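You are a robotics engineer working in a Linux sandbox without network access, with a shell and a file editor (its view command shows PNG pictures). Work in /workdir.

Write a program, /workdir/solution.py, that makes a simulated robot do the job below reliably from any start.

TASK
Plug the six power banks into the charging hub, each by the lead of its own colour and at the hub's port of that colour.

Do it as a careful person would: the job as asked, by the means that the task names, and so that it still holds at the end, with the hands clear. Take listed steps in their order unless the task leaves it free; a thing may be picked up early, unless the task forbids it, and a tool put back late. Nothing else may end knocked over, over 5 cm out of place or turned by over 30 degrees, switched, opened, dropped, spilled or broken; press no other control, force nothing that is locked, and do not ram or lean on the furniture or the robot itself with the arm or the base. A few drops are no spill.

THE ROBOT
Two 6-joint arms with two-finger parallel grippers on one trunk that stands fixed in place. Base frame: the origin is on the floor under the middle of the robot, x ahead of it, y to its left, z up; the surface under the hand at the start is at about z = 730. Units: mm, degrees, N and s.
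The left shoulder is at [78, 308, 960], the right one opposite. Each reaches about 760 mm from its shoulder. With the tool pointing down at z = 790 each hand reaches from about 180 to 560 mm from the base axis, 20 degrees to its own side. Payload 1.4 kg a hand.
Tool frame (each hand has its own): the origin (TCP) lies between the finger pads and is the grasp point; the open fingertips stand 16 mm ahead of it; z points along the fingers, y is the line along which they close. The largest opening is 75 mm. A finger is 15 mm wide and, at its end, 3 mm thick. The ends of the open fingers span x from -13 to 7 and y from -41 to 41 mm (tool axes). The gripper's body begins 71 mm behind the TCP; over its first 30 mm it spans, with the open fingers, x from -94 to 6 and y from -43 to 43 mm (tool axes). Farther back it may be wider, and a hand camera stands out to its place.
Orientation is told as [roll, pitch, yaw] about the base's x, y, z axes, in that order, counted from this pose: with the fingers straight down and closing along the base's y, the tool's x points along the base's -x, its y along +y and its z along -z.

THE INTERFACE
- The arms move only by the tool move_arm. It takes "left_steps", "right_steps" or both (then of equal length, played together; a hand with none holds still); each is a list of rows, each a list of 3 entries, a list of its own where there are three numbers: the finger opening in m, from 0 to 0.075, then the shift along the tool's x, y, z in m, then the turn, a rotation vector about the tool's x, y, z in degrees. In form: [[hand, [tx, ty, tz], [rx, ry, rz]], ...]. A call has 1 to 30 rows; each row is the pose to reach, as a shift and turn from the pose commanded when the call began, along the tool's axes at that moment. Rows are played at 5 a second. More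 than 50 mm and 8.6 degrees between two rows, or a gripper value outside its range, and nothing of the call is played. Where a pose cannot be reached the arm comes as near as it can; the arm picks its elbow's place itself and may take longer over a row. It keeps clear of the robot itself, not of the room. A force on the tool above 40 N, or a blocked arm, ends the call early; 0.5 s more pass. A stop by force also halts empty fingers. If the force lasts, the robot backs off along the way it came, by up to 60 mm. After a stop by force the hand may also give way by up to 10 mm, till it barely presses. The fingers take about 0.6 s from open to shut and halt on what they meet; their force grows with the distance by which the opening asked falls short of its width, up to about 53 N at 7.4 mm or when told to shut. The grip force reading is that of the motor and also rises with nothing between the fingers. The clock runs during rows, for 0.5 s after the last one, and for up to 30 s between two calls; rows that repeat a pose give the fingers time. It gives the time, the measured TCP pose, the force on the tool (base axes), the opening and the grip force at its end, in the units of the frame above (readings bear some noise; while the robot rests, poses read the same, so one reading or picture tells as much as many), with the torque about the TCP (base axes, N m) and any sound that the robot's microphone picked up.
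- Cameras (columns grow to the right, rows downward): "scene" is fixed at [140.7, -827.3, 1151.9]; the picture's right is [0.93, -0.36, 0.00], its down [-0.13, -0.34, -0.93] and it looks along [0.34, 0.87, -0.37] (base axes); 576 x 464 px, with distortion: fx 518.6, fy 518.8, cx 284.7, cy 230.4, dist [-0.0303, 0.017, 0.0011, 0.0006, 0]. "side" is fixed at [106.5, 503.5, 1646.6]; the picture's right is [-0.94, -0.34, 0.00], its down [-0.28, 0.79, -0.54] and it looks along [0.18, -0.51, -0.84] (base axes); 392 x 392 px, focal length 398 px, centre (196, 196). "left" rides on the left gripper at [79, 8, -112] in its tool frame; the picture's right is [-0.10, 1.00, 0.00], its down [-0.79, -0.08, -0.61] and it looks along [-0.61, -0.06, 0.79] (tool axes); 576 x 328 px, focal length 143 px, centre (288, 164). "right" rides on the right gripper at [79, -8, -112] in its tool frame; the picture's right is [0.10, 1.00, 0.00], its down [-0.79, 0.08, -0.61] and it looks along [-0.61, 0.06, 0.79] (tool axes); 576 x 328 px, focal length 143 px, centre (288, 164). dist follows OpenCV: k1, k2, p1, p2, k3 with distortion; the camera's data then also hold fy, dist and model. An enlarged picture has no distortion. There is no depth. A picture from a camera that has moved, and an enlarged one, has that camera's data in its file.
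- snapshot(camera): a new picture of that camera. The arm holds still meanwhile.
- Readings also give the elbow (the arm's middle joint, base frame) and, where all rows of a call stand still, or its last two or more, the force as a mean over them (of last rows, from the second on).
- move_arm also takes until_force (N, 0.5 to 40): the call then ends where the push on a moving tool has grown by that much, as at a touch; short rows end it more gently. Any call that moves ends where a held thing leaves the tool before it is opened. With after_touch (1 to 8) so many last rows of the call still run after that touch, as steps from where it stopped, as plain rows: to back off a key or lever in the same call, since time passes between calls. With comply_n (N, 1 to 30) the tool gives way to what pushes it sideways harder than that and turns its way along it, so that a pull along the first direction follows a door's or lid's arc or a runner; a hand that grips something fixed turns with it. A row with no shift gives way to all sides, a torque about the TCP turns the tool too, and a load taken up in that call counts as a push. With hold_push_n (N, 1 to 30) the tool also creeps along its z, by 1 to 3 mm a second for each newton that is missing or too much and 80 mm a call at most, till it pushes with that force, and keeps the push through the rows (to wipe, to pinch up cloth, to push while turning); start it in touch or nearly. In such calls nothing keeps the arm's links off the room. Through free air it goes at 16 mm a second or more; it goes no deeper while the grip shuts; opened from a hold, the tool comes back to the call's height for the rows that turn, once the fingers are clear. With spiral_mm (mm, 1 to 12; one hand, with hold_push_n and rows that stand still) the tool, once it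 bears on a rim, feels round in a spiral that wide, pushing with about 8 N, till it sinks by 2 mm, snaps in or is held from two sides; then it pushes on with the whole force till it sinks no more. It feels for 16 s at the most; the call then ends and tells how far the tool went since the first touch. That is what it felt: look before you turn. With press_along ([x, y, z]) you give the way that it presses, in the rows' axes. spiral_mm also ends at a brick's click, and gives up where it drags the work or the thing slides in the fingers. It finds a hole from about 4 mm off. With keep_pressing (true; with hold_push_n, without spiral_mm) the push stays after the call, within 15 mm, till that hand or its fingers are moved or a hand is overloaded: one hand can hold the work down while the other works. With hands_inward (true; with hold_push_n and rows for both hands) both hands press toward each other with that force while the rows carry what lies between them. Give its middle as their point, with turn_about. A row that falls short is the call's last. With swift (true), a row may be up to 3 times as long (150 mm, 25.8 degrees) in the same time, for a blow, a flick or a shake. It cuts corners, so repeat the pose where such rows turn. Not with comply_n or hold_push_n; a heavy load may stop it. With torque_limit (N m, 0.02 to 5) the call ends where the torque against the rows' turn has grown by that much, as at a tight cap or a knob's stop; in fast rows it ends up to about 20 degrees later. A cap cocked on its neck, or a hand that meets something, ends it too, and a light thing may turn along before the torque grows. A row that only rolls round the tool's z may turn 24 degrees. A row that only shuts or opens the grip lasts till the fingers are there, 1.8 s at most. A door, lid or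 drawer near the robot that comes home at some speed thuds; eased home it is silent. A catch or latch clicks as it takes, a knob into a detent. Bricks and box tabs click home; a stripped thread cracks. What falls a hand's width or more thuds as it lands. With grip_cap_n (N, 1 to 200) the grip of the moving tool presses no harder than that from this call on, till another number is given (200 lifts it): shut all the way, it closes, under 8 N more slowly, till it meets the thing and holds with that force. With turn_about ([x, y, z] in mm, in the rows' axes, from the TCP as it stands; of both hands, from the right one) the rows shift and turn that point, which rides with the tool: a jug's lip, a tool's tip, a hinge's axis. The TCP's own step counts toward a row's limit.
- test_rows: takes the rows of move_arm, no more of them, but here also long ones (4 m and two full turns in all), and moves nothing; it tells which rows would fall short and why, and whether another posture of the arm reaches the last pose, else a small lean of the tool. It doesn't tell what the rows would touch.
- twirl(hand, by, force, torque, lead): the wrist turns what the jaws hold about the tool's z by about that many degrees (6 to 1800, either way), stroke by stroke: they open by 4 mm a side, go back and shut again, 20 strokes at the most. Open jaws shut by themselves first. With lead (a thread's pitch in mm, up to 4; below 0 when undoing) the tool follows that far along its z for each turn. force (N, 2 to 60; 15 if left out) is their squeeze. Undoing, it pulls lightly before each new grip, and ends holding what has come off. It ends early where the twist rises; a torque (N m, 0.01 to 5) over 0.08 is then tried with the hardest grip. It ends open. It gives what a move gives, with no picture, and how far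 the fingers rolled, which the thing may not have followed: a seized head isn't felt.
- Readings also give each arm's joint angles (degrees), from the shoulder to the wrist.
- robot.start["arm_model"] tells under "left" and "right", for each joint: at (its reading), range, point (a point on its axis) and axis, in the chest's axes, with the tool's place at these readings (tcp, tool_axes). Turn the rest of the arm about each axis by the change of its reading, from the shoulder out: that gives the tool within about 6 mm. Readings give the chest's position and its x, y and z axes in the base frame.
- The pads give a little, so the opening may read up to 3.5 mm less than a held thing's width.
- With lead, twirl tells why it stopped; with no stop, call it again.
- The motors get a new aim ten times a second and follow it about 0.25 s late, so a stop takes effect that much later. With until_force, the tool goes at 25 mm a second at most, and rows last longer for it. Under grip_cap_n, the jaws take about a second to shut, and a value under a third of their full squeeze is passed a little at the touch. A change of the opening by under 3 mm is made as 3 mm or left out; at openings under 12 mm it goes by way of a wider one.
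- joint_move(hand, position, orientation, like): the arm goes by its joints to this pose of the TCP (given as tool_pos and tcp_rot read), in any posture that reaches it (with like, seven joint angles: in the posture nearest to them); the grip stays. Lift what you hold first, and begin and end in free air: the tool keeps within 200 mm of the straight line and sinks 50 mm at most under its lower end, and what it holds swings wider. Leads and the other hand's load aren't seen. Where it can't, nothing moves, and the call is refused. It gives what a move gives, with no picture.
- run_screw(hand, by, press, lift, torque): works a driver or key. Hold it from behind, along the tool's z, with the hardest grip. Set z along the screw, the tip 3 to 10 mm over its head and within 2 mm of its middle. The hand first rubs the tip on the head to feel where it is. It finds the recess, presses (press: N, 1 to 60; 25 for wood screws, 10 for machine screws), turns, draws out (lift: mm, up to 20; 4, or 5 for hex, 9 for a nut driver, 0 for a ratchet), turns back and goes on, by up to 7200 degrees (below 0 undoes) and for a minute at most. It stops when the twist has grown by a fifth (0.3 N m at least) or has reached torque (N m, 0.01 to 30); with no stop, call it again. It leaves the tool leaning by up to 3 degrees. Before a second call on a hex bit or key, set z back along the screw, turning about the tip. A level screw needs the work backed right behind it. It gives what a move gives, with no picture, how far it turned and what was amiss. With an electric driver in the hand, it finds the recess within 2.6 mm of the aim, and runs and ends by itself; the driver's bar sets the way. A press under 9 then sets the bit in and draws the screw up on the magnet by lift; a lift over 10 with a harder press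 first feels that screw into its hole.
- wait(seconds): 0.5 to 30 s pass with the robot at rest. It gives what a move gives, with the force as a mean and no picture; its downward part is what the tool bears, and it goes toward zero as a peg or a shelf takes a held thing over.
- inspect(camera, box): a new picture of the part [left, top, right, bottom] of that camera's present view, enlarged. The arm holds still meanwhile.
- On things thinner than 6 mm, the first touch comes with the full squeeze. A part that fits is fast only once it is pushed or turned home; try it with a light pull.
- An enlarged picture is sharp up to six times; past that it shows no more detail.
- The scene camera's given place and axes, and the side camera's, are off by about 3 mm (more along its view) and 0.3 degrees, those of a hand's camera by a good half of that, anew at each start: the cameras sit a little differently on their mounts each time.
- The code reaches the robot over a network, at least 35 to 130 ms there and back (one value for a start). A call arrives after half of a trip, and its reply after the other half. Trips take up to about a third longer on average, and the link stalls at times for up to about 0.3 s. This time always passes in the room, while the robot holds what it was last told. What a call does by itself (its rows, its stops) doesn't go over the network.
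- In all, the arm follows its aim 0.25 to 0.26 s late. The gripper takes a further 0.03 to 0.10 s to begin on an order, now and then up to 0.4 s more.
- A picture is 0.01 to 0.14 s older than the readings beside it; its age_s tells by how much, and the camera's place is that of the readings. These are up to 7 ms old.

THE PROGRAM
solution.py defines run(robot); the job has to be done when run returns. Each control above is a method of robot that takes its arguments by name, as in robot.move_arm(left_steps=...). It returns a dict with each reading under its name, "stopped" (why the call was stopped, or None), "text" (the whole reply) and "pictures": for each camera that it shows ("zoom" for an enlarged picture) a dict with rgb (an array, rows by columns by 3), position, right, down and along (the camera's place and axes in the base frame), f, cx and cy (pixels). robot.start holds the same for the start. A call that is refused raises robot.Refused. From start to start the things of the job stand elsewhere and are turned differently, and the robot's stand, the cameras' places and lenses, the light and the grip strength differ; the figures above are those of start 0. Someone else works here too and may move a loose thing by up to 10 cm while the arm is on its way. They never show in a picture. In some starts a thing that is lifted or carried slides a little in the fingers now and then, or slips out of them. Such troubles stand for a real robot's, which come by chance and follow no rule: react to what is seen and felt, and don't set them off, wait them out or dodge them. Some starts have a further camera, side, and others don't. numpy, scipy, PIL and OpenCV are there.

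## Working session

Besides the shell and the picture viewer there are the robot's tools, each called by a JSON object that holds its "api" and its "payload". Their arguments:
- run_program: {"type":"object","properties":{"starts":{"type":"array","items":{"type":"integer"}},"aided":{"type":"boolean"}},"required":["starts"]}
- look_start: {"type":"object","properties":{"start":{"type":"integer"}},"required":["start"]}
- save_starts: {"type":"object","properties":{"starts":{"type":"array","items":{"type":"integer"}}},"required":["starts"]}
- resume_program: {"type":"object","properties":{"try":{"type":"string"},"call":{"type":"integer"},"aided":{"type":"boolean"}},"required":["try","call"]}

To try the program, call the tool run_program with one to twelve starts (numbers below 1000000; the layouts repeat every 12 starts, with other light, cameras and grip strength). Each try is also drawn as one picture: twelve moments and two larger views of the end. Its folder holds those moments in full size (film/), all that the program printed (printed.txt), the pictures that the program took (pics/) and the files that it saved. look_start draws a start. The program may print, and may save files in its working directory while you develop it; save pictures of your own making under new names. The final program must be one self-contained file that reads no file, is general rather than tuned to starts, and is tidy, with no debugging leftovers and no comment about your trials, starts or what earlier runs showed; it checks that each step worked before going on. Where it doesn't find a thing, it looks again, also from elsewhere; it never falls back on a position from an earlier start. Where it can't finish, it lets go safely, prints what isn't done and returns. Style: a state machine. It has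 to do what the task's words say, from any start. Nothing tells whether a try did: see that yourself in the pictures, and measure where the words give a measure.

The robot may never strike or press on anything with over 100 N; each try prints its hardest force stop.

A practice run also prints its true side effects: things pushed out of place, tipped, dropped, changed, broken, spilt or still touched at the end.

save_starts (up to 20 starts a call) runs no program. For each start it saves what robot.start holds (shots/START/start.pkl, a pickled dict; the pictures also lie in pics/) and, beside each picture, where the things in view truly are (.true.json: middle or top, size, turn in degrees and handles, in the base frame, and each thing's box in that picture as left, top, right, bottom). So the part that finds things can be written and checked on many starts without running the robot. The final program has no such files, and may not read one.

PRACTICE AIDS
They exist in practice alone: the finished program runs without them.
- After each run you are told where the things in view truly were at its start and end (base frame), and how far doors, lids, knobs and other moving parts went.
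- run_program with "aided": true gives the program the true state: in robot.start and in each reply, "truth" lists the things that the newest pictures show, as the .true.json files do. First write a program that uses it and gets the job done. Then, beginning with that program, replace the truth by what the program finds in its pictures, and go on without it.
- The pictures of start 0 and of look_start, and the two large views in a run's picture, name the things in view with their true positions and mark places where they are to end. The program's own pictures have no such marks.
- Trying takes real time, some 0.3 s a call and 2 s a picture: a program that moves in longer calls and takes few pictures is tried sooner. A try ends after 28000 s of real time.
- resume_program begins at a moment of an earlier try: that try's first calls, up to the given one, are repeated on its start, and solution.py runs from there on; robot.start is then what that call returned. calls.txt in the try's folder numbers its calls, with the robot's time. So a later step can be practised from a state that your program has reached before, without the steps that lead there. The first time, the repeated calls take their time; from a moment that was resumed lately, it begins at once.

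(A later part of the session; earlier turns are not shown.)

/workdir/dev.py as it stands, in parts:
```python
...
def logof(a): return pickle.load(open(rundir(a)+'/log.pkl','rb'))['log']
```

```bash
cd /workdir && sed -n 1,380p src/h_job.py
```

```text
# ---------------------------------------------------------------- the job

CARRY_HEIGHT = 60.0
NARROW = 2.0
MOST_SETBACKS = 14
AWKWARD = 5.0  # the cost of a grasp above which the plug is first tugged into the open
EMPTY = -99.0  # the depth that stands for a port with nothing in it


class End:
    """One end of a lead, with the port that it belongs in.

    plug is how it lies, if that is known, and place is where it last did. side is where it lay of the other end.
    """

    def __init__(self, colour, shape, port):
        self.colour, self.shape, self.port = colour, shape, np.array([0, port, PORT_HEIGHT])
        self.name = f'{COLOURS[colour]} {shape.name} plug'
        self.staged = pose((CARRY_HEIGHT - PORT_HEIGHT) * UP) @ self.at_port(-45)
        self.plug = self.place = self.partner = None
        self.line, self.under, self.hook, self.side = [], {}, 0, 1
        self.seated = self.pushed = False
        self.setbacks = self.moves = self.misgrips = self.repeats = 0

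    def at_port(self, depth):
        """The plug's pose in line with its port, with its tip that far in."""
        return pose(self.port + [depth, 0, 0] - self.shape.tip)

    def port_grasp(self, depth):
        return Grasp(Plug(self.colour, self.shape, self.at_port(depth)), play=11)

    def outward(self, place):
        """How far a place lies to the side of the middle of this lead's two ports. At the ports it is 1."""
        a, b = self.port[1], self.partner.port[1]
        return abs(2 * place[1] - a - b) / abs(a - b)

    def hampers(self, other):
        """How much it hampers the other plug if this lead goes first: by its bow, on its way, or by lying beneath."""
        if other.place is None:
            return 0
        covered = np.clip((other.place[0] + np.interp(self.outward(other.place), [0, 0.3, 0.9, 1.2], [210, 160, 95, 0])) / 50 + 0.5, 0, 1)
        passed = not self.seated and self.place is not None and (self.place[1] - other.place[1]) * (self.port[1] - other.place[1]) < 0
        beneath = 0.5 + self.under[other.colour] / 100 if other.colour in self.under and not self.seated else 0
        return covered * (0.5 if self.outward(other.port) > 1 else 0.2) + 0.1 * passed + beneath

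    def follow(self, plan, ends):
        """Follows the cable from the plug, and finds the last step at which each other lead lies on it.

        hook is the last of these where it would wrap round that lead and drag it along on the way to its port.
        """
        self.line = plan.follow(self.colour, flat(self.plug.T)) if self.plug else []
        self.under = {colour: step for step, colour in plan.covers(self.colour, self.line[:60]).items()}
        around = {end.colour for end in ends if end.seated and end.outward(self.port) < 1}
        self.hook = max((step for colour, step in self.under.items() if colour not in around and 4 < step < 45
                         and norm(self.line[step] - self.port) > 200 and self.moves < 3), default=0)

    def depth_in(self, view):
        """How far the plug is in its port, by where a view from above shows the back of its body; None if it doesn't."""
        length, width, height = self.shape.half
        u, v, places = cells(self.at_port(self.shape.seated) @ pose([-length, 0, 0.8 - height]),
                             (-11, 10), (-width - 4, width + 4), 0.25)
        kinds = cv2.remap(view.masked([]), view.project(places).astype(np.float32), None, cv2.INTER_NEAREST, borderValue=UNSEEN)
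        own = kinds == self.colour
        wide = own.sum(1) * 0.25 > width + 3.3
        if wide.sum() < 10:
            return EMPTY if (kinds[(u > 0) & (abs(v) < width)] == BARE).mean() > 0.8 else None
        back = wide.argmax()
        middle = np.median(v[back:back + 16][own[back:back + 16]])
        return self.shape.seated + u[back, 0] - 1.2 if back and abs(middle) < 3 else None


class Job:
    """The state machine. Each state is a method that does one step, checks it and returns the next state."""

    def __init__(self, robot):
        self.robot = robot
        self.arms = [Arm(robot, side) for side in ('left', 'right')]
        self.station = Station(self.arms)
        self.ends = []
        self.arm = self.end = self.plan = self.grasp = self.tug = self.held = self.drop = self.lead = self.seat_view = None
        self.setbacks = self.tries = 0
        self.reviewed, self.regripped = True, False

    def run(self, state=None):
        state = state or self.survey
        while state:
            checkpoint(self, state)  #D
            try:
                state = state()
            except (Trouble, self.robot.Refused) as trouble:
                print(f'{self.end.name if self.end else state.__name__}: {trouble}')
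                dbg('TROUBLE', trouble)  #D
                self.setbacks += 1
                if self.end:
                    self.end.setbacks += 1
                state = self.recover if self.setbacks < 80 else None
        for end in self.ends:
            if not end.seated:
                print(f'Not done: the {end.name} is not in its port.')

    # ---- helpers

    def park(self, arm):
        arm.opening = OPEN
        arm.move(inv(arm.station) @ tool([330, arm.sign * 400, 930], 10), pace=45, rest=0)

    def use(self, arm):
        """Makes this the working arm, with the other one out of its way."""
        for other in self.arms:
            if other is not arm and self.arm is not arm:
                self.park(other)
        self.arm = arm
        return arm

    def nearer_arm(self, y):
        """The arm on whose side that place lies. Near the middle, the working arm will do."""
        side = carry(self.arms[0].station, [0, y, 0])[1]
        return self.arm if self.arm and self.arm.sign * side > -100 else self.arms[int(side < 0)]

    def open_ends(self):
        return [end for end in self.ends if not end.seated and end.setbacks + end.moves / 2 < MOST_SETBACKS]

    def next_ends(self):
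        """The open ends of the lead that has been begun, or else all of them."""
        ends = self.open_ends()
        return ([end for end in ends if self.end in (end, end.partner)]
                or [end for end in ends if end.partner.seated and end.setbacks < 4] or ends)

    def solids(self):
        return FURNITURE + [carry(end.at_port(end.shape.seated), end.shape.bounds) for end in self.ends if end.seated]

    def chart(self, view):
        self.plan = Plan(view, self.solids(), [end.colour for end in self.ends if end.seated], self.plan)
        return self.plan

    def look_down(self, place, tilt=None):
        """Goes to a standpoint over the table, and gives the plan with what shows from there."""
        tilt = np.interp(place[0], [-220, -120, -60, -40], [-15, -3, -3, 12]) if tilt is None else tilt
        arm = self.use(self.nearer_arm(place[1]))
        arm.offsets, arm.opening = arm.usual_offsets, OPEN
        arm.move(arm.within_reach(tool(place, tilt)), pace=45)
        view = arm.look(carry(arm.where(), [0, 0, place[2]]) * [1, 1, 0] - [5, 0, 0], 2)
        arm.register(view, self.station.parts)
        return self.chart(view)

    def can_serve(self, arm, end):
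        return arm.reserve(end.port_grasp(end.shape.seated).tool_pose(0), bend=35) >= 0

    def can_take(self, arm, grasp, T=None, spare=0):
        return (all(arm.reserve(grasp.tool_pose(height, grasp.sweep, T)) >= spare for height in (0, CARRY_HEIGHT))
                and arm.room(grasp.tool_pose(0, grasp.sweep, T), grasp.opening, self.solids()) > 3)

    def free_place(self, askew=False):
        """A level pose for the plug on a clear part of the table, where a serving arm can take it again.

        A plug lies flat only while its cable is at ease. So a loose lead is drawn along behind it, and the end of a
        plugged one is moved and turned little, unless it is askew: then it goes back to its own side of the other end.
        """
        end, grasp, plug = self.end, self.grasp, self.grasp.plug
        x, y, yaws = np.mgrid[-236:-64:12, -280:281:14, -120:121:20].reshape(3, -1)
        places, start, anchor = np.stack([x, y], 1), plug.T[:2, 3], end.partner.port[:2]
        if end.partner.seated:
            side = end.side if askew else np.sign(start[1] - anchor[1])
            easy = np.clip((y - anchor[1]) / 3, -60, 60) if askew else angles(plug.T)[2]
            strain = np.clip(4 - (y - anchor[1]) * side / 12, 0, 8) + np.maximum(norm(places - anchor, axis=1) - 330, 0) / 20
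        else:
            bend = end.line[:55][-1, :2]
            easy = np.degrees(np.arctan2(y - bend[1], x - bend[0]))
            strain = np.maximum(norm(start - bend) - 15 - norm(places - bend, axis=1), 0) / 15
        from_front = grasp.spot[0, 0] < 0
        crowding, ahead = self.plan.crowding(end.colour), np.stack([np.cos(np.radians(yaws)), np.sin(np.radians(yaws))], 1)
        costs = (self.plan.at(places, crowding) + self.plan.at(places + 20 * ahead, crowding) / 2 + strain
                 + norm(places - start, axis=1) / 120 + abs(yaws - (0 if from_front else easy)) / 50
                 + end.moves / 2 * np.random.default_rng(end.moves).random(len(x)))
        takers = [self.arm] if from_front else [arm for arm in self.arms if self.can_serve(arm, end)]
        near = np.any([arm.spans(places) for arm in takers], 0) & self.arm.spans(places)
        for i in sorted(np.flatnonzero(near), key=costs.item)[:2000]:
            place = pose([*places[i], plug.shape.half[2]], euler(yaw=yaws[i]))
            again = from_front or any(self.can_take(arm, Grasp(plug), place, spare=5) for arm in takers)
            if again and self.can_take(self.arm, grasp, place):
                return place
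        return pose(plug.shape.half * UP) @ flat(plug.T)

    def travel(self, goal):
        """Carries the plug to a tool pose, in an arch that keeps its lead off the others."""
        start = self.arm.where()
        rise = pose(np.clip(norm(goal[:2, 3] - start[:2, 3]) / 2 - 20, 0, 90) * UP)
        self.arm.move(*[self.arm.within_reach(rise @ between(start, goal, share)) for share in (0.25, 0.85)], goal, pace=25)
        self.check_grip()

    def holding(self):
        return self.arm.opening == 0 and self.arm.gap > 6

    def holding_flat(self):
        """Whether the fingers are shut on the plug's two sides, and on nothing else."""
        return -2.5 < self.arm.gap - self.grasp.width < 0.3

    def check_grip(self):
        if not self.holding():
            raise Trouble('it is no longer in the fingers')

    def measure_lying(self, steady):
        """Measures the plug under the fingers, and gives where they are from their spot.

        It is tried as it was last seen, then as raised or rolled by a cable, then as shifted.
        """
        plug = self.grasp.plug
        expected, view = plug.T, self.arm.look(plug.T[:3, 3], 5)
        ray = plug.plan.view.T[:3, 3] - expected[:3, 3]
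        raised = np.outer((0, 6, 12), ray / ray[2] @ expected[:3, :3])
        guesses = [([(0, 0, 0), (4, 0, 0), (-4, 0, 0)], [0], [0], 0.25)] * steady + [
            ([(0, 0, 0), (0, 0, 3)], (0, 9)), (raised, (0, 10), (-40, 0, 40, 90)),
            (product(range(-16, 17, 8), range(-12, 13, 6), [0]),)]
        share, best = 0, expected
        for guess in guesses:
            if share < 0.72:
                plug.T = expected
                share, best = max((share, best), (plug.search(view, *guess), plug.T), key=lambda found: found[0])
        plug.T = best
        error = carry(inv(self.grasp.frame()), self.arm.fingertips())
        dbg('  lying %.2f' % share, plug.T[:3, 3] - expected[:3, 3], plug.T[2, 3].round(1), angles(plug.T), 'corner', error, mark(view, plug))  #D
        if share < SHOWN or not -10 < plug.T[2, 3] < 30:
            raise Trouble('it is not where it was seen')
        return error

    def measure_held(self, shifts, pitches):
        """Finds how the plug sits in the fingers, by the picture that was taken for this."""
        view, hand = self.seat_view
        plug = Plug(self.end.colour, self.end.shape, hand @ self.held, lying=False)
        share = plug.search(view, shifts, pitches)
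        change = inv(hand @ self.held) @ plug.T  #D
        self.held = inv(hand) @ plug.T
        dbg('  held %.2f' % share, change[:3, 3], angles(change), 'gap', self.arm.gap, 'seat', self.seat(), mark(view, plug))  #D
        return share >= SHOWN

    def seat(self):
        """How the held plug is off a firm grasp: its shift and its turn."""
        off = Grasp(Plug(self.end.colour, self.end.shape, pose())).tool_pose(0) @ self.held
        return np.r_[off[:3, 3], angles(off)]

    def tip_offset(self):
        """Looks at the port, and gives where the held plug's tip is from its mouth."""
        arm = self.arm
        self.check_grip()
        view = arm.look(self.end.port - [0, 0, 5], 3)
        ok = arm.register(view, self.station.parts, (2, 1, 0.6), least=35)
        offset = carry(arm.where() @ self.held, self.end.shape.tip) - self.end.port
        dbg('  tip', offset, mark(view, Plug(self.end.colour, self.end.shape, arm.where() @ self.held)), '' if ok else 'UNREG')  #D
        return offset

    def depth(self):
        """How far the held plug's tip is past the line of the ports."""
        return carry(self.arm.where() @ self.held, self.end.shape.tip)[0]

    def joints_at(self, depth):
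        """The joint angles that put the held plug in line with its port, with its tip that far in."""
        return self.arm.joints(self.end.at_port(depth) @ inv(self.held))

    def touch(self, depths, force):
        """Draws the tip back, and brings it up to the port through these depths, in the end with a light force."""
        arm = self.arm
        sway = np.eye(6)[0] * np.sign(self.joints_at(-12) - self.joints_at(0)) * 0.7
        aims = [self.joints_at(depth) + self.lead + sway * np.clip(-depth / 4 - 2, 0, 1) for depth in depths]
        push = arm.lead_for([1, 0, 0], self.end.port)
        arm.play([arm.chain.forward(q) for q in aims + [aims[-1] + push * each for each in force]])

    def press(self, depth, force):
        """Aims the tip at that depth, and lets a force along the port rise and fall again.

        The force points a little down, which keeps a bank in its rack.
        """
        q, lead = self.joints_at(depth) + self.lead, self.arm.lead_for([force, 0, -0.13 * max(force, 0)], self.end.port)
        shares = (0.15, 0.3, 0.45, 0.6, 0.7, 0.8, 0.9, 1, 1, 0.8, 0.6, 0.4, 0.2, 0.1, 0.1)
        self.arm.play([self.arm.chain.forward(q + lead * share) for share in shares], may_stall=True)

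    # ---- states

    def survey(self):
        """Finds the hub, calibrates both arms by it, and finds the banks."""
        station = self.station
        for y, x in ((-20, 400), (-140, 400), (80, 400), (-80, 330), (40, 330), (-260, 380)):
            if station.hub_colours is None:
                arm = self.use(self.arms[1])
                arm.move(arm.within_reach(inv(arm.station) @ tool([x, y, 900], 30)))
                station.sight(arm, arm.look(carry(inv(arm.station), [x + 140, y, 750]), 1.6))
        if station.hub_colours is None:
            raise Trouble('the hub does not show')
        higher = 15 * self.setbacks
        for arm in self.arms[::-1]:
            self.use(arm)
            seen = 0
            for x, y, z, tilt, yaw in ((-70, 60, 120, 35, 0), (-90, 20, 90, 40, 15), (-90, 200, 130, 25, -20)):
                arm.move(arm.within_reach(tool([x, arm.sign * y, z + higher], tilt, arm.sign * yaw)))
                seen += station.sight(arm, arm.look([0, 0, 25], 2))
            if seen < 2:
                raise Trouble(f'the hub does not show from the {arm.side}')
            for y in (200, 240):
                arm.move(arm.within_reach(tool([-90, arm.sign * y, 130 + higher], 30)))
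                view = arm.look([0, arm.sign * 160, 30], 2)
                arm.register(view, hub_parts(station.hub_colours))
                station.sight_banks(view)
                if sum(arm.sign * port > 0 for port in station.bank_ports.values()) == 3:
                    break
        if len(station.bank_ports) < len(COLOURS):
            raise Trouble('not all banks show')
        for port, colour in zip(HUB_PORTS, station.hub_colours):
            pair = End(colour, LARGE, port), End(colour, SMALL, station.bank_ports[colour])
            pair[0].partner, pair[1].partner = pair[::-1]
            self.ends += pair
        return self.scan

    def scan(self):
        """Looks over the table for the plugs that come next, and from more standpoints while none of their leads is whole."""
        self.held = self.plan = None
        if any('pop' in arm.sounds for arm in self.arms):
            return self.review
        sought, side = self.next_ends(), self.arm.sign
        standpoints = [(np.clip(end.place[0] + 10, -200, -80), end.place[1], 170) for end in sought if end.place is not None and len(sought) < 3]
        standpoints += [(x, side * y, z) for x, z, ys in ((-120, 170, (200, 50, -50, -200)), (-230, 170, (-200, 0, 200)),
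                                                         (-40, 130, (290, 140, 20, -100, -290))) for y in ys]
        for end in sought:
            end.plug = None
        for count, place in enumerate(standpoints):
            whole = [end.plug and (end.partner.plug or end.partner not in sought) for end in sought]
            if any(whole) if count > 6 else all(whole) and len(sought) < 3:
                break
            plan = self.look_down(place)
            for colour in {end.colour for end in sought}:
                for plug in plan.plugs(colour):
                    for end in sought:
                        if (end.colour, end.shape) == (colour, plug.shape) and (not end.plug or plug.trust > end.plug.trust):
                            end.plug, end.place = plug, plug.T[:3, 3]
        for end in sought:
            end.follow(self.plan, self.ends)
            if end.plug and end.partner.plug and end.partner in sought:
                end.side = np.sign(end.place[1] - end.partner.place[1])
        return self.choose

    def choose(self):
        """Picks the lead to go on with, so that none ends up under many others, and the end of it that goes first.

        An end that is hard to get at goes first, while the lead can still be tugged freely. Otherwise the large plug
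        does, as the hub bears a pull better than a bank, unless its cable would bury the small one.
        """
        sought = self.next_ends()
        if not sought:
            return self.finish if self.reviewed else self.review
        trouble = {end: min(grasp.cost() for grasp in grasps(end.plug)) + 2 * AWKWARD * (end.hook > 0) if end.plug else 4 * AWKWARD
                   for end in sought}
        leads = {end.colour: [each for each in sought if each.colour == end.colour] for end in sought}
        harm = np.zeros((len(COLOURS), len(COLOURS)))
        for end, other in product(self.ends, sought):
            harm[end.colour, other.colour] += end.colour != other.colour and end.hampers(other)
        done = [colour for colour in range(len(COLOURS)) if colour not in leads]

        def cost(order):
            return (sum(harm[done + list(order[:i]), colour].sum() ** 2 for i, colour in enumerate(order))
                    + sum(min(trouble[end], 10) / 8 + 2 * end.setbacks for end in leads[order[0]]))

        order = min(permutations(leads), key=cost)
        dbg('choose', ''.join(COLOURS[c][0] for c in order), ' '.join('%s%s(%s):%.1f%s' % (COLOURS[e.colour][0], e.shape.name[0].upper(), '%d,%d,%d' % (*e.plug.T[:2, 3], angles(e.plug.T)[2]) if e.plug else '-', trouble[e], ''.join(COLOURS[c][0] + str(n) for c, n in e.under.items())) for e in sought))  #D
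        self.end = end = max(leads[order[0]], key=lambda end: (
            max(trouble[end], AWKWARD), not (end.partner.plug and abs(end.partner.place[1] - end.port[1]) < 40), end.shape is LARGE))
        if end.plug:
            return self.study
        return self.scan if len(leads) > 1 else self.review if end.pushed and not self.reviewed else self.trace

    def study(self):
        """Looks closely at the plug, and settles which arm takes it, how, and where to."""
        end = self.end
        x, y = end.plug.T[:2, 3]
        self.look_down([min(x + 50, -30), y, 130], np.interp(x, [-120, -50], [-3, 12]))
        view = self.arm.look(end.plug.T[:3, 3] - 25 * end.plug.T[:3, 0], 3.5)
        near = [plug for plug in self.chart(view).plugs(end.colour) if plug.shape is end.shape]
        if not near:
            dbg('  lost', mark(view, end.plug))  #D
            end.plug, end.misgrips = None, end.misgrips + 1
            if end.misgrips > 1:
```

```bash
cd /workdir && sed -n 380,720p src/h_job.py
```

```text
            if end.misgrips > 1:
                return self.trace
            raise Trouble('it is not where it was seen')
        end.plug, end.place = near[0], near[0].T[:3, 3]
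        dbg('  study', end.plug.T[:3, 3], angles(end.plug.T), '%.2f' % end.plug.trust, mark(view, end.plug))  #D
        end.follow(self.plan, self.ends)
        if end.hook:
            dbg('  hooked', end.hook)  #D
            return self.trace
        servers = [arm for arm in self.arms if self.can_serve(arm, end)]
        chance = np.random.default_rng(self.setbacks)
        costs = {grasp: grasp.cost() + end.misgrips * (1.5 + chance.random()) for grasp in grasps(end.plug)}
        ways = sorted(product(costs, self.arms), key=lambda way: costs[way[0]] + 2 * (way[1] not in servers) + 0.01 * (way[1] is not self.arm))
        for grasp, arm in ways:
            if costs[grasp] < AWKWARD + min(end.moves, 4) + 2 * end.partner.seated and self.can_take(arm, grasp):
                if arm not in servers:
                    for place in (-220, y / 3, 170), (-100, y / 3, 170):
                        self.look_down(place)
                self.grasp = grasp
                self.use(arm)
                self.drop = None if grasp.firm and arm in servers else self.free_place()
                dbg('  grasp', arm.side, 'firm' if grasp.firm else (grasp.spot[:2, 3], angles(grasp.spot)[2].round()), 'play %d sweep %d cost %.1f first %.1f snag %d shove %d' % (grasp.opening - grasp.width + .1, grasp.sweep, grasp.cost(), min(costs.values()), grasp.snag(), grasp.shove()), '' if self.drop is None else 'drop %s %d' % (self.drop[:2, 3], angles(self.drop)[2]))  #D
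                return self.hover
        dbg('  awkward %.1f' % min(costs.values()))  #D
        return self.trace

    def trace(self):
        """Looks at the whole lead of a plug that is hidden or hard to get at, and settles how to tug it into the open."""
        end, other, self.plan = self.end, self.end.partner, None
        for y in [end.place[1]] if end.plug else self.arm.sign * np.array([170, -170, 0]):
            self.look_down([-220, y, 170])
            self.look_down([-90, y, 170])
        end.follow(self.plan, self.ends)
        end.moves += 1
        if len(end.line) < 20:
            line, end.hook = self.plan.course(end.colour), 0
            if len(line) < 20:
                raise Trouble('its lead does not show')
            tips = line[[0, -1]]
            known = other.port if other.seated else other.place if other.plug else None
            wanted = astray(tips) + self.plan.at(tips, self.plan.crowding(end.colour)) if known is None else norm(tips - known, axis=1)
            end.line = line if wanted[0] > wanted[1] else line[::-1]
        end.place = end.line[0]
        LOG[self.plan.view.n].update(line=end.line, plan=self.plan.kind)  #D
        ways = [tug for tug in tugs(self.plan, end)[:600] if tug.cost < 8 or not end.hook]
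        chance = np.random.default_rng(self.setbacks)
        for tug in sorted(ways, key=lambda tug: tug.cost + min(end.setbacks, 3) * chance.random()):
            for arm in sorted(self.arms, key=lambda arm: arm is not self.nearer_arm(tug.spot[1, 3])):
                poses = [tug.tool_pose(height, share) for height in (0, 70) for share in (0, 1)]
                if all(arm.reserve(T) >= 0 and arm.room(T, tug.OPENING, self.solids()) > 3 for T in poses):
                    self.tug = tug
                    self.use(arm)
                    dbg('  tug', arm.side, end.line[0, :2], tug.spot[:2, 3], tug.way[:2], 'cost %.1f best %.1f hook %d' % (tug.cost, ways[0].cost, end.hook), tug.landing[:2], '#%d' % self.plan.view.n)  #D
                    return self.pinch
        if not end.hook:
            raise Trouble('no hand can get at it')
        end.moves += 2
        return self.study

    def pinch(self):
        """Finds the cable from just above, and pinches it."""
        arm, tug = self.arm, self.tug
        arm.offsets, arm.opening = arm.usual_offsets, tug.OPENING
        arm.move(tug.tool_pose(90), tug.tool_pose(45))
        self.lead = 0.8 * (arm.joints(tug.tool_pose(45)) - arm.q)
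        strands = Plan(arm.look(tug.spot[:3, 3], 3), self.solids()).strands(self.end.colour)
        off = [carry(inv(strand), tug.spot[:3, 3]) for strand in strands]
        if not any(norm(each) < 18 for each in off):
            raise Trouble('its cable is not where it was seen')
        nearest = np.argmin(norm(off, axis=1))
        tug.spot = pose(carry(strands[nearest], off[nearest] * [1, 0, 0]), tug.spot[:3, :3])
        arm.move(tug.tool_pose(20), lead=self.lead, pace=10)
        self.lead = self.lead + 0.7 * (arm.joints(tug.tool_pose(20)) - arm.q)
        arm.move(tug.tool_pose(-4), lead=self.lead, pace=6)
        arm.grip(0)
        dbg('  pinch', arm.gap, off[nearest], carry(inv(tug.spot), arm.fingertips()))  #D
        if not 0.6 < arm.gap < 4.6:
            raise Trouble(f'the fingers shut to {arm.gap:.0f} mm on its cable')
        return self.pull

    def pull(self):
        """Pulls the cable along the table, and lets go of it."""
        arm, tug = self.arm, self.tug
        arm.move(*[tug.tool_pose(tug.HEIGHT, share) for share in (0.1, 0.6, 1)], tug.tool_pose(3, 1), lead=self.lead, pace=10)
        slipped = arm.gap < 0.6
        arm.grip(tug.OPENING)
        arm.move(tug.tool_pose(90, 1), pace=25, rest=0)
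        if slipped:
            raise Trouble('its cable slipped out of the fingers')
        self.end.misgrips, self.end.place = 0, tug.landing
        return self.scan

    def hover(self):
        """Brings the fingers over the plug, and measures its place from there."""
        arm, grasp = self.arm, self.grasp
        self.end.misgrips += 1
        arm.offsets, arm.opening = arm.usual_offsets, NARROW
        arm.move(grasp.tool_pose(90, grasp.sweep), grasp.tool_pose(48, grasp.sweep))
        self.lead = 0.8 * (arm.joints(grasp.tool_pose(48, grasp.sweep)) - arm.q)
        arm.register(arm.look(carry(arm.where(), [0, 0, 30]), 2), self.station.parts)
        self.measure_lying(steady=False)
        return self.descend

    def descend(self):
        """Lowers the fingers round the plug. They open only just above it, so that no cable gets between them."""
        arm, grasp = self.arm, self.grasp
        above = grasp.tool_pose(14, grasp.sweep)
        for attempt in range(4):
            arm.move(*[grasp.tool_pose(30, grasp.sweep)] * (attempt > 0), above, lead=self.lead, pace=8)
            self.lead = self.lead + 0.7 * (arm.joints(above) - arm.q)
            error = carry(inv(grasp.frame()), arm.fingertips()) - [grasp.sweep, 0, 14]
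            dbg('  err', error)  #D
            if (abs(error[:2]) < [3, (grasp.opening - grasp.width) / 6]).all():
                break
        arm.grip(grasp.opening)
        if grasp.sweep:
            arm.move(grasp.tool_pose(0, grasp.sweep), grasp.tool_pose(0, -3), lead=self.lead, pace=5, rest=0)
        arm.move(grasp.tool_pose(-2), lead=self.lead, pace=4)
        return self.take

    def take(self):
        """Makes sure that the plug lies between the fingers, and shuts them. One that is caught askew is only shifted."""
        arm, grasp, plug = self.arm, self.grasp, self.grasp.plug
        ahead, height = 0, -2
        for attempt in range(5):
            error = self.measure_lying(steady=True)
            if abs(error[1]) > (grasp.opening - grasp.width) / 2 + 2.5:
                raise Trouble('a finger came down on it')
            if attempt == 4 or (abs(error[0]) < 3 and error[2] < 3):
                break
            ahead, height = np.clip(ahead - 0.8 * error[0], -16, 16), height - np.clip(error[2] - 1.5, 0, 3)
            arm.move(grasp.tool_pose(5, ahead), grasp.tool_pose(height, ahead), lead=self.lead, pace=4)
        off = inv(grasp.frame()) @ arm.where()
        arm.grip(0)
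        dbg('  gap', arm.gap, carry(inv(grasp.frame()), arm.fingertips()))  #D
        if not self.holding_flat():
            arm.look(plug.T[:3, 3], 4)  #D
            if not 6 < arm.gap < grasp.width + 3.5 * (grasp.clutter() < 1.5):
                raise Trouble(f'the fingers shut to {arm.gap:.0f} mm on it')
            self.drop = self.free_place(askew=True)
        self.end.misgrips, self.tries, self.regripped = 0, 0, False
        squared = pose(off[:3, 3] * [1, 0, 1], tool((0, 0, 0), np.degrees(np.arcsin(off[0, 2])))[:3, :3])
        self.held = inv(grasp.frame() @ squared) @ pose(plug.T[:3, 3], euler(0, *angles(plug.T)[1:]))
        return self.lift

    def lift(self):
        """Draws the plug out from under other cables, and raises it."""
        arm, grasp = self.arm, self.grasp
        back = pose(-grasp.snag() * flat(grasp.plug.T)[:3, 0])
        if grasp.snag():
            arm.move(back @ grasp.tool_pose(4), pace=10, rest=0)
        arm.move(back @ grasp.tool_pose(CARRY_HEIGHT), pace=15, rest=0)
        self.check_grip()
        return self.offer if self.drop is None else self.shift

    def shift(self):
        """Lays the plug on its free place, drawing its cable straight behind it.

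        One that changes sides is first swung out wide, to undo the loop. One that is held on edge is tipped.
        """
        arm, grasp, end = self.arm, self.grasp, self.end
        sides = np.sign(np.array([grasp.plug.T[1, 3], self.drop[1, 3]]) - end.partner.port[1])
        grasp.plug.T = self.drop
        if end.partner.seated and sides[0] != sides[1]:
            self.travel(arm.within_reach(pose([0, 120 * sides[1], 0]) @ grasp.tool_pose(CARRY_HEIGHT)))
        self.travel(arm.within_reach(pose(-25 * self.drop[:3, 0]) @ grasp.tool_pose(40)))
        hanging = -carry(grasp.tool_pose(0) @ self.held, end.shape.bounds)[:, 2].min()
        down = grasp.tool_pose(max(hanging - 3, -1))
        if arm.gap < grasp.width - 2.5:
            down = pose(7 * UP) @ self.drop @ pose(axes=euler(35 * (-1) ** end.moves)) @ inv(self.drop) @ down
        arm.move(pose(14 * UP) @ down, pace=15, rest=0)
        arm.move(down, pace=6)
        arm.grip(grasp.width + 14)
        arm.move(pose(30 * UP) @ down, grasp.tool_pose(90), rest=0)
        end.moves, end.place = end.moves + 1, self.drop[:3, 3]
        return self.scan

    def offer(self):
        """Measures the held plug before a port of another colour, and brings it in front of its own."""
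        arm, end = self.arm, self.end
        ports = np.array([other.port[1] - end.port[1] for other in self.ends if other is not end])
        aside = ports[(abs(ports) - 0.3 * arm.sign * ports).argmin()]
        self.travel(pose([0, aside, 0]) @ end.staged @ inv(self.held))
        registered = arm.register(arm.look(end.port + [0, aside / 2, 0], 2.2), self.station.parts)
        self.seat_view = arm.look((arm.where() @ self.held)[:3, 3], 6), arm.where()
        shown = self.measure_held([(0, 0, rise) for rise in (-3, 0, 3)], (-16, -8, 0, 8, 16))
        shift, _, _, roll, pitch, yaw = self.seat()
        finger = carry(end.at_port(end.shape.seated) @ inv(self.held), fingers(arm.gap)[0])
        if not (shown and self.holding_flat() and shift < 8 and abs(pitch) < 17 and max(abs(roll), abs(yaw)) < 8 and finger[finger[:, 2] < 50, 0].max() < 1):
            dbg('  BAD SEAT')  #D
            self.drop = self.free_place()
            return self.shift
        arm.move(end.staged @ inv(self.held), pace=15, rest=0)
        arm.move(pose([0, 0, 3]) @ end.at_port(-22) @ inv(self.held), pace=10, rest=0)
        self.lead = np.zeros(6)
        self.touch((-16, -12, -10, -8, -6, -6), ())
        self.lead = self.joints_at(-6) - arm.q
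        if not (arm.register(arm.look(end.port, 2.6), self.station.parts, (3, 1.5, 0.7), least=45) or registered):
            raise Trouble('its port does not show')
        return self.align

    def align(self):
        """Touches the port with the tip again and again, each time aiming off by the last error.

        The touches also tell how far the plug is from the camera. A tip that stays put in spite of a new aim is
        already held by the port's mouth.
        """
        arm, end = self.arm, self.end
        aside = np.array([(0, 0, 0), (0, 0, 0), (0, 0, 0.9), (0, 0, -0.9)][self.tries])
        last = last_lead = None
        for touch in range(10):
            self.touch((-12, -12, -10, -8, -6, -4, -2, 0, 2), (1, 1) if touch else (3, 3, 1, 1))
            error = self.tip_offset() - aside
            if error[0] < -8:
                raise Trouble('something is in the way of its port')
            if last is not None and norm(error - last) < 0.35 and abs(error[1:]).max() < 3.5:
                self.lead = last_lead
                dbg('  go stuck', error)  #D
                return self.push
            ray = end.port - (arm.where() @ arm.mount)[:3, 3]
            nearer = -ray / ray[0] * (error[0] - 0.5) * (0.4 if touch and abs(error[0]) < 1.5 else 0.9)
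            self.held = inv(arm.where()) @ pose(nearer) @ arm.where() @ self.held
            if norm(nearer) > 1.5:
                self.measure_held([(0, 0, 0)], [0])
            last, last_lead = carry(arm.where() @ self.held, end.shape.tip) - end.port - aside, self.lead
            if abs(last[1:]).max() < 0.9 + 0.07 * touch and (touch == 0 or error[0] < 1.8):
                dbg('  go', last)  #D
                return self.push
            self.lead = self.lead + 0.6 * (arm.joints(pose(-last * [0, 1, 1]) @ arm.where()) - arm.q)
        raise Trouble('it does not come in line with its port')

    def push(self):
        """Pushes the plug till it snaps home, harder each time as long as it is going in.

        One that seems home without a snap is let go of and looked at. One that is not is drawn out and offered again.
        """
        arm, end = self.arm, self.end
        end.pushed, self.reviewed = True, False
        arm.sounds.discard('snap')
        for force in end.shape.force + np.array([0] if self.regripped else [0, 4, 8]):
            self.press(2, force)
            end.seated = 'snap' in arm.sounds
            depth = self.tip_offset()[0]
            dbg('  F', force)  #D
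            if end.seated or not 1.5 < depth < end.shape.seated + 2:
                break
        if end.seated or self.regripped or depth > end.shape.seated - 1.5:
            return self.release
        self.press(-10, -14 if depth > 2 else -5)
        arm.move(end.at_port(-25) @ inv(self.held), end.staged @ inv(self.held), pace=10, rest=0)
        self.tries += 1
        if self.tries > 3:
            raise Trouble('it does not go into its port')
        return self.offer

    def release(self):
        """Takes the load off the plug in its port, and lets go of it."""
        arm, end = self.arm, self.end
        arm.move(end.at_port(self.depth()) @ inv(self.held), lead=self.lead, rest=1)
        arm.grip(2 * end.shape.half[1] + 10)
        arm.move(pose([0, 0, 25]) @ arm.where(), pose([-10, 0, 70]) @ arm.where(), pace=18, rest=0)
        return self.scan if end.seated else self.review

    def review(self):
        """Looks at the ports, more often where a plug doesn't seem home, and goes back to such a plug."""
        self.end = self.drop = self.held = None
        depths = {end: [] for end in self.ends if end.pushed}

        def votes(end):
            home = sum(depth > end.shape.seated - 1.8 - 0.7 * end.repeats for depth in depths[end])
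            return 2 * home - len(depths[end])

        for end in sorted(depths, key=lambda end: -self.arm.sign * end.port[1]):
            for aside in (-15, 15, 0, -8, 8):
                if -3 < votes(end) < 2:
                    y = end.port[1] + aside
                    self.look_down([-30, y, 130], -3)
                    view = self.arm.look([-25, y, PORT_HEIGHT], 3)
                    for other in depths:
                        if abs(other.port[1] - y) < 95 and (depth := other.depth_in(view)) is not None:
                            depths[other].append(depth)
        dbg('review', ' '.join(COLOURS[e.colour][0] + e.shape.name[0].upper() + str(np.array(depths[e]) - e.shape.seated) for e in depths))  #D
        self.reviewed = True
        for arm in self.arms:
            arm.sounds.clear()
        for end in depths:
            end.seated = votes(end) > (-3 if end.seated else 1)
        for end in self.open_ends():
            if depths.get(end) and (depth := np.median(depths[end])) > -3:
                end.repeats, end.moves = end.repeats + 1, end.moves + 1
                self.end, self.grasp, self.reviewed = end, end.port_grasp(depth), False
                self.use(max(self.arms, key=lambda arm: arm.reserve(self.grasp.tool_pose(0))))
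                return self.regrip
        return self.scan

    def regrip(self):
        """Takes hold of a plug that is in its port, but not home."""
        arm, grasp = self.arm, self.grasp
        arm.offsets, arm.opening, self.lead, self.tries = arm.usual_offsets, grasp.opening, np.zeros(6), 0
        arm.move(grasp.tool_pose(70), grasp.tool_pose(35))
        if not arm.register(arm.look(self.end.port, 2.4), self.station.parts, least=40):
            raise Trouble('its port does not show')
        for height in (24, 16, 0):
            arm.move(grasp.tool_pose(height), lead=self.lead, pace=5)
            self.lead = self.lead + 0.7 * (arm.joints(grasp.tool_pose(height)) - arm.q)
        arm.grip(0)
        dbg('  gap', arm.gap, carry(inv(grasp.frame()), arm.fingertips()))  #D
        if not self.holding_flat():
            raise Trouble(f'the fingers shut to {arm.gap:.0f} mm on it')
        self.held, self.regripped = inv(arm.where()) @ grasp.plug.T, True
        return self.push

    def recover(self):
        """Gets clear. A plug that was on its way to its port is laid on a free place; any other is let go of."""
        arm = self.arm
        if self.end and not self.end.seated and self.held is not None and self.holding() and arm.fingertips()[2] > 12 and self.depth() < 1.5:
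            back = pose([min(-90 - arm.fingertips()[0], 0), 0, 0]) @ arm.where()
            if self.drop is None:
                self.drop = self.free_place()
                arm.move(back, pose([0, 0, CARRY_HEIGHT - arm.fingertips()[2]]) @ back, pace=10, rest=0)
                return self.shift
            arm.move(back, pose([0, 0, 5 - arm.fingertips()[2]]) @ back, pace=10)
        self.end = None
        arm.grip(min(arm.gap + 12, OPEN))
        arm.move(pose([0, 0, max(110 - arm.where()[2, 3], 0)]) @ arm.where(), pace=20, rest=0)
        return self.scan if self.ends else self.survey

    def finish(self):
        for arm in self.arms:
            self.park(arm)


def run(robot):
    Job(robot).run()
```

```bash
cd /workdir && cat e24.py; echo ------; cat e29.py; echo -----; cat e20.py; echo ----; cat e27.py; echo ---; cat dev.py; echo ---; cat src/../z_log.py; echo ---; cat mk.py
```

```text
# e24.py RUN:idx,idx ... plans merged from these views; traces from every plug and the places where it lies under another cable
from dev import *
ims=[];C={}
for a in sys.argv[1:]:
    r,ii=a.split(':')
    if r not in C: C={r:logof(r)}
    plan=None; plugs=[]
    for i in ii.split(','):
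        v=view_of(C[r][int(i)]); plan=Plan(v,FURNITURE,(),plan)
        plugs+=[p for c in range(6) for p in plan.plugs(c) if p.T[0,3]<-22 and all(norm(p.T[:3,3]-o.T[:3,3])>15 for o in plugs)]
    im=cv2.resize(PAL[plan.kind][::-1,::-1][:330,60:760],None,fx=1.25,fy=1.25,interpolation=cv2.INTER_NEAREST).copy()
    P=lambda p:(int((399-p[1]-60)*1.25),int((-1-p[0])*1.25))
    t=time.time()
    for p in plugs:
        line=plan.follow(p.colour,flat(p.T))
        for q in line: cv2.circle(im,P(q),0,(0,0,0),-1)
        for i,c in plan.covers(p.colour,line).items(): cv2.circle(im,P(line[i]),9,PAL[c].tolist(),2)
    print(len(plugs),time.time()-t)
    cv2.putText(im,a,(2,400),0,.5,(255,255,255)); ims.append(im)
sheet(ims,2)
------
# e29.py RUN.. : first choice on logged overview pictures
import dev
from dev import *
dev.dbg=lambda *a:print(*a); dev.mark=lambda *a:''
for r in sys.argv[1:]:
    L=logof(r); n=int(r.split('start')[1]); J=Job(Fake(n)); V=[view_of(l) for l in L[:16] if l['tag']=='scan']
    for a in J.arms: a.station=L[16]['station']
    J.arm=J.arms[0]
    for port,c,b in zip(HUB_PORTS,(3,4,0,5,2,1),(220,-175,265,-265,175,-220)):
        p=End(c,LARGE,port),End(c,SMALL,b); p[0].partner,p[1].partner=p[::-1]; J.ends+=p
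    it=iter(V+V[-1:]*20); J.look_down=lambda *a:J.chart(next(it))
    J.scan(); print(n,end=' '); J.choose()
-----
# compact story of a run: one line for each study
import sys,glob,re
for d in sorted(glob.glob('/workdir/runs/%s*'%sys.argv[1])):
    print('==',d[-10:]); line=''; n=0
    for l in open(d+'/out.txt').read().split('\n'):
        w=l.split()
        if not w: continue
        pic=(re.findall(r'#\d+',l) or [''])[-1]
        if l.startswith('> study'): line+='\n%s %s%s'%(w[-2],w[2][0],w[3][0].upper()); n=0
        elif l.startswith('  study'): m=re.findall(r'-?[\d.]+',l); line+=' (%.0f,%.0f,%.0f) t%s%s'%(float(m[0]),float(m[1]),float(m[5]),m[6],pic)
        elif l.startswith('> trace'): line+='\n%s %s%s trace'%(w[-2],w[2][0],w[3][0].upper())
        elif l.startswith('  hooked'): line+=' hook'+w[1]
        elif l.startswith('   SHORT'): line+=' SHORT'
        elif l.startswith('  awk'): line+=' awk'+w[1]
        elif l.startswith('  tug'): m=re.findall(r'-?[\d.]+',l); line+=' %s src(%.0f,%.0f) at(%.0f,%.0f) by(%.0f,%.0f) c%.1f'%(w[1][0].upper(),*map(float,m[:7]))+pic
        elif l.startswith('  pinch'): line+=' p'+w[1]
        elif l.startswith('choose') and len(w[1])>1: line+='\n'+w[1]
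        elif l.startswith('  lost'): line+=' lost'+pic
        elif l.startswith('  grasp'):
            m=re.search(r'array\(\[(-?[\d.]+).*float64\((-?[\d.]+)',l)
            line+=' '+w[1][0].upper()+(' firm' if not m else ' at%.0f/%.0f'%(float(m[1]),float(m[2])))+''.join(' %s%s'%(k[:2],w[w.index(k)+1]) for k in('sweep','cost','snag','shove') if float(w[w.index(k)+1])>.9)+(' drop' if 'drop' in l else '')
        elif l.startswith('  lying'): n+=1; last='ly%dx%s%s'%(n,w[1],pic)
        elif l.startswith('  gap'): line+=' '+last+' g'+w[1]; n=0
        elif l.startswith('  tip'): n+=1; tip=l[l.index('[')+1:].split()[0]
        elif l.startswith('> offer'): n=0
        elif l.startswith('  go'): line+=' go%d%s'%(n,'s' if 'stuck' in l else ''); n=0
        elif l.startswith('  F '): line+=' F%s>%s'%(w[1],tip); n=0
        elif l.startswith('  BAD'): line+=' BAD'
        elif l.startswith('   !'): line+=' !'+('blk' if 'blocked' in l else 'force' if 'force' in l else 'left' if 'left the' in l else '')+(w[-1] if w[-1]!='None' else '')
        elif l.startswith('TROUBLE'): line+=(' '+last if 'where it' in l and n else '')+' T:'+l[8:40]; n=0
        elif l.startswith('review'): line+='\nreview '+' '.join(k+('%.1f'%sorted(map(float,v.split()))[len(v.split())//2] if v.split() else '-') for k,v in re.findall(r'(\w\w)\[(.*?)\]',l))
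        elif l.startswith(('real','MAX','Trace','> finish')): line+='\n'+l
    print(line)
----
# e27.py RUN:i-j ... ortho mosaics of the wide views in these ranges
from dev import *
ims=[];C={}
for a in sys.argv[1:]:
    r,ij=a.split(':'); i,j=map(int,ij.split('-'))
    if r not in C: C={r:logof(r)}
    x,y=np.mgrid[30:-380:-1.,340:-400:-1.]; P=np.stack([x,y,0*x+3],-1)
    out=np.zeros(x.shape+(3,),np.uint8); best=np.full(x.shape,1e9)
    for l in C[r][i:j+1]:
        if l['f']>300: continue
        v=view_of(l); px=v.project(P).astype(np.float32)
        im=cv2.remap((255*(v.rgb/255.)**.7).astype(np.uint8),px,None,cv2.INTER_LINEAR)
        fing=np.zeros(v.kind.shape,np.uint8)
        for f in v.fingers: cv2.fillConvexPoly(fing,cv2.convexHull(np.clip(v.project(carry(v.T,f)),-2e4,2e4).astype(np.int32)),1)
        ok=(px[...,0]>0)&(px[...,0]<575)&(px[...,1]>0)&(px[...,1]<327)
        d=np.where(ok,norm(P-v.T[:3,3],axis=-1)+500.*cv2.remap(fing,px,None,cv2.INTER_NEAREST),1e9)
        m=d<best; out[m]=im[m]; best[m]=d[m]
    cv2.putText(out,a[9:],(2,400),0,.6,(255,255,255)); ims.append(out)
sheet(ims,2)
---
import pickle,glob,time,json,sys
dbg=print
from PIL import Image
for f in sorted(glob.glob('/workdir/src/[a-y]_*.py')): exec(compile(open(f).read(),f,'exec'))
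np.set_printoptions(suppress=True,linewidth=170,precision=2)
def draw(view, T, parts, edges=(), scale=2, flip=True):
    im = cv2.resize(view.rgb, None, fx=scale, fy=scale, interpolation=cv2.INTER_CUBIC)
    P = lambda u: tuple(int(round(v)) for v in (u + 0.5) * scale - 0.5)
    for p in parts:
        got = p.outline(view, T, 0.5)
        if got:
            for u in got[1]: cv2.circle(im, P(u), 0, (255, 255, 255), -1)
    for e in edges:
        if e.view is view:
            for u, r in zip(e.pixels, e.misfit(T)): cv2.circle(im, P(u), 2 if scale>1.5 else 1, (0, 255, 255) if abs(r) < 0.8 else (255, 0, 255), -1)
    return im[::-1, ::-1] if flip else im
def sheet(ims,cols,name='/workdir/v/m.png'):
    h=max(i.shape[0] for i in ims); w=max(i.shape[1] for i in ims); rows=(len(ims)+cols-1)//cols
    W=np.zeros((rows*h,cols*w,3),np.uint8)
    for k,i in enumerate(ims): W[k//cols*h:k//cols*h+i.shape[0],k%cols*w:k%cols*w+i.shape[1]]=i
    Image.fromarray(W).save(name)
def lastrun(n=1): return sorted(glob.glob('/workdir/runs/*'))[-n]
def view_of(L):
    R=L['read']
    if 'rgb' not in L: L['rgb']=cv2.imdecode(L['jpg'],1)
    v=View(dict(rgb=L['rgb'],f=L['f'],cx=L['c'][0],cy=L['c'][1],right=R[:3,0],down=R[:3,1],along=R[:3,2],position=R[:3,3]),L['cast']); v.q=L['q']; v.T=L['T']; v.fingers=L.get('fingers',[]); return v
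class Fake:
    def __init__(s,n): s.start=pickle.load(open(f'/workdir/shots/{n%12}/start.pkl','rb'))

PAL=np.array([[255,0,0],[255,130,0],[255,255,0],[0,200,0],[0,80,255],[200,0,255],[30,30,30],[150,150,150]],np.uint8)
def rundir(a): return sorted(glob.glob('/workdir/runs/%s*'%a))[0]
def logof(a): return pickle.load(open(rundir(a)+'/log.pkl','rb'))['log']
---


import pickle, time, traceback, zlib
LOG=[]; CALLS=[0]; CHECK={}; NOW=[0,'']
np.set_printoptions(suppress=True,precision=1,linewidth=170,formatter={'float_kind':lambda v:'%.1f'%v})
_f=open('out.txt','w')
def dbg(*a): print(*a,file=_f,flush=True)
_look=Arm.look
def look(self,target,zoom):
    v=_look(self,target,zoom); v.n=len(LOG)
    LOG.append(dict(side=self.side,jpg=cv2.imencode('.png',v.rgb)[1],f=v.f,c=v.centre,read=v.read,q=v.q,T=v.T,cast=self.cast,tag=NOW[1],offsets=self.offsets.copy(),station=self.station.copy(),hand=self.read,gap=self.gap,fingers=v.fingers,t=NOW[0]))
    return v
Arm.look=look
_reg=Arm.register
def register(self,view,*a,**k):
    ok=_reg(self,view,*a,**k); LOG[view.n].update(T=view.T,reg=ok); return ok
Arm.register=register
def mark(v,plug):
    LOG[v.n].update(plug=plug.T,shape=plug.shape.name,colour=plug.colour,T=v.T); return '#%d'%v.n
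class Spy:
    def __init__(s,r): s.r=r; s.start=r.start; s.Refused=r.Refused
    def __getattr__(s,n):
        def call(**k):
            CALLS[0]+=1; r=getattr(s.r,n)(**k); NOW[0]=r.get('t',NOW[0])
            if r.get('heard') or r.get('stopped'): dbg('   !',r.get('t'),r.get('stopped'),r.get('heard'))
            if CALLS[0]>MAXCALLS: raise SystemExit
            return r
        return call
class _P(pickle.Pickler):
    def persistent_id(s,o):
        if isinstance(o,Spy): return 'robot'
        if o is LARGE: return 'L'
        if o is SMALL: return 'S'
        if isinstance(o,Part): return 'part'
        if isinstance(o,type) and o.__name__ in('Job','Arm','Chain','View','Station','End','Plug','Plan','Grasp','Tug'): return 'c'+o.__name__
        if isinstance(o,View) and getattr(o,'n',None) is not None: return 'view'
        if isinstance(o,Plan) and o is not s.keep[0] and o is not s.keep[1]: return 'view'
def checkpoint(job,state):
    import io
    NOW[1]=state.__name__
    if state.__name__ in('scan','study','trace','offer','review','finish'): dbg('>',state.__name__,job.end.name if job.end and state.__name__ in('study','trace') else '','@%d %.0fs'%(CALLS[0],NOW[0]))
    if state.__name__ in('scan','study','trace','offer','review'):
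        b=io.BytesIO(); lens=[(a.lens.hue,a.lens.purity,a.lens.light,a.lens.tinted,a.lens.rgb) for a in job.arms]
        for a in job.arms: a.lens.hue=a.lens.purity=a.lens.light=a.lens.tinted=a.lens.rgb=None
        P=_P(b); P.keep=(job.plan,job.end and job.end.plug and job.end.plug.plan); P.dump((job,state.__name__)); CHECK[CALLS[0]]=zlib.compress(b.getvalue(),1)
def run(robot):
    import io,base64
    t0=time.time(); spy=Spy(robot); state=None
    try:
        if RESUME:
            class U(pickle.Unpickler):
                def persistent_load(s,i): return spy if i=='robot' else LARGE if i=='L' else SMALL if i=='S' else globals()[i[1:]] if i[0]=='c' else None
            job,name=U(io.BytesIO(zlib.decompress(base64.b64decode(RESUME[1])))).load(); state=getattr(job,name); CALLS[0]=RESUME[0]
            st=job.station; st.parts=hub_parts(st.hub_colours)+[p for c,y in st.bank_ports.items() for p in bank_parts(y,c)]
        else: job=Job(spy)
        (EXPERIMENT or Job.run)(job,state)
    except SystemExit: dbg('MAXCALLS')
    except Exception: dbg(traceback.format_exc()); print('CRASH',traceback.format_exc()[-400:])
    finally:
        dbg('real %.0fs cpu %.0fs calls %d sim %.0f'%(time.time()-t0,time.process_time(),CALLS[0],NOW[0]))
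        pickle.dump(dict(log=LOG),open('log.pkl','wb')); pickle.dump(CHECK,open('check.pkl','wb'))
RESUME=None; MAXCALLS=4000; EXPERIMENT=None
---
# python mk.py [final] [max=N] [res=rundir:call] [X.py]
import sys,glob,pickle,base64
s=''.join(open(f).read() for f in sorted(glob.glob('/workdir/src/[a-y]_*.py')))
if 'final' in sys.argv:
    s=''.join(l for l in s.splitlines(True) if not l.rstrip().endswith('#D'))
else:
    s+=open('/workdir/z_log.py').read()
    for a in sys.argv[1:]:
        if a.startswith('max='): s+='MAXCALLS=%s\n'%a[4:]
        elif a.startswith('res='):
            d,c=a[4:].split(':'); C=pickle.load(open(glob.glob('/workdir/runs/%s*/check.pkl'%d)[0],'rb'))
            s+='RESUME=(%s,"%s")\n'%(c,base64.b64encode(C[int(c)]).decode())
        else: s+=open(a).read()
compile(s,'solution.py','exec'); open('/workdir/solution.py','w').write(s)
```

```bash
cd /workdir && python - <<'E'
from dev import *
for r in ('030_start1','030_start3'):
    L=logof(r); print(r,[(i,l['tag']) for i,l in enumerate(L[:20])])
E
python e27.py 030_start1:9-15 030_start3:9-15 030_start2:9-15 030_start8:9-15
```

```text
030_start1 [(0, 'survey'), (1, 'survey'), (2, 'survey'), (3, 'survey'), (4, 'survey'), (5, 'survey'), (6, 'survey'), (7, 'survey'), (8, 'survey'), (9, 'scan'), (10, 'scan'), (11, 'scan'), (12, 'scan'), (13, 'scan'), (14, 'scan'), (15, 'scan'), (16, 'study'), (17, 'study'), (18, 'study'), (19, 'study')]
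030_start3 [(0, 'survey'), (1, 'survey'), (2, 'survey'), (3, 'survey'), (4, 'survey'), (5, 'survey'), (6, 'survey'), (7, 'survey'), (8, 'survey'), (9, 'scan'), (10, 'scan'), (11, 'scan'), (12, 'scan'), (13, 'scan'), (14, 'scan'), (15, 'scan'), (16, 'study'), (17, 'study'), (18, 'hover'), (19, 'hover')]
```

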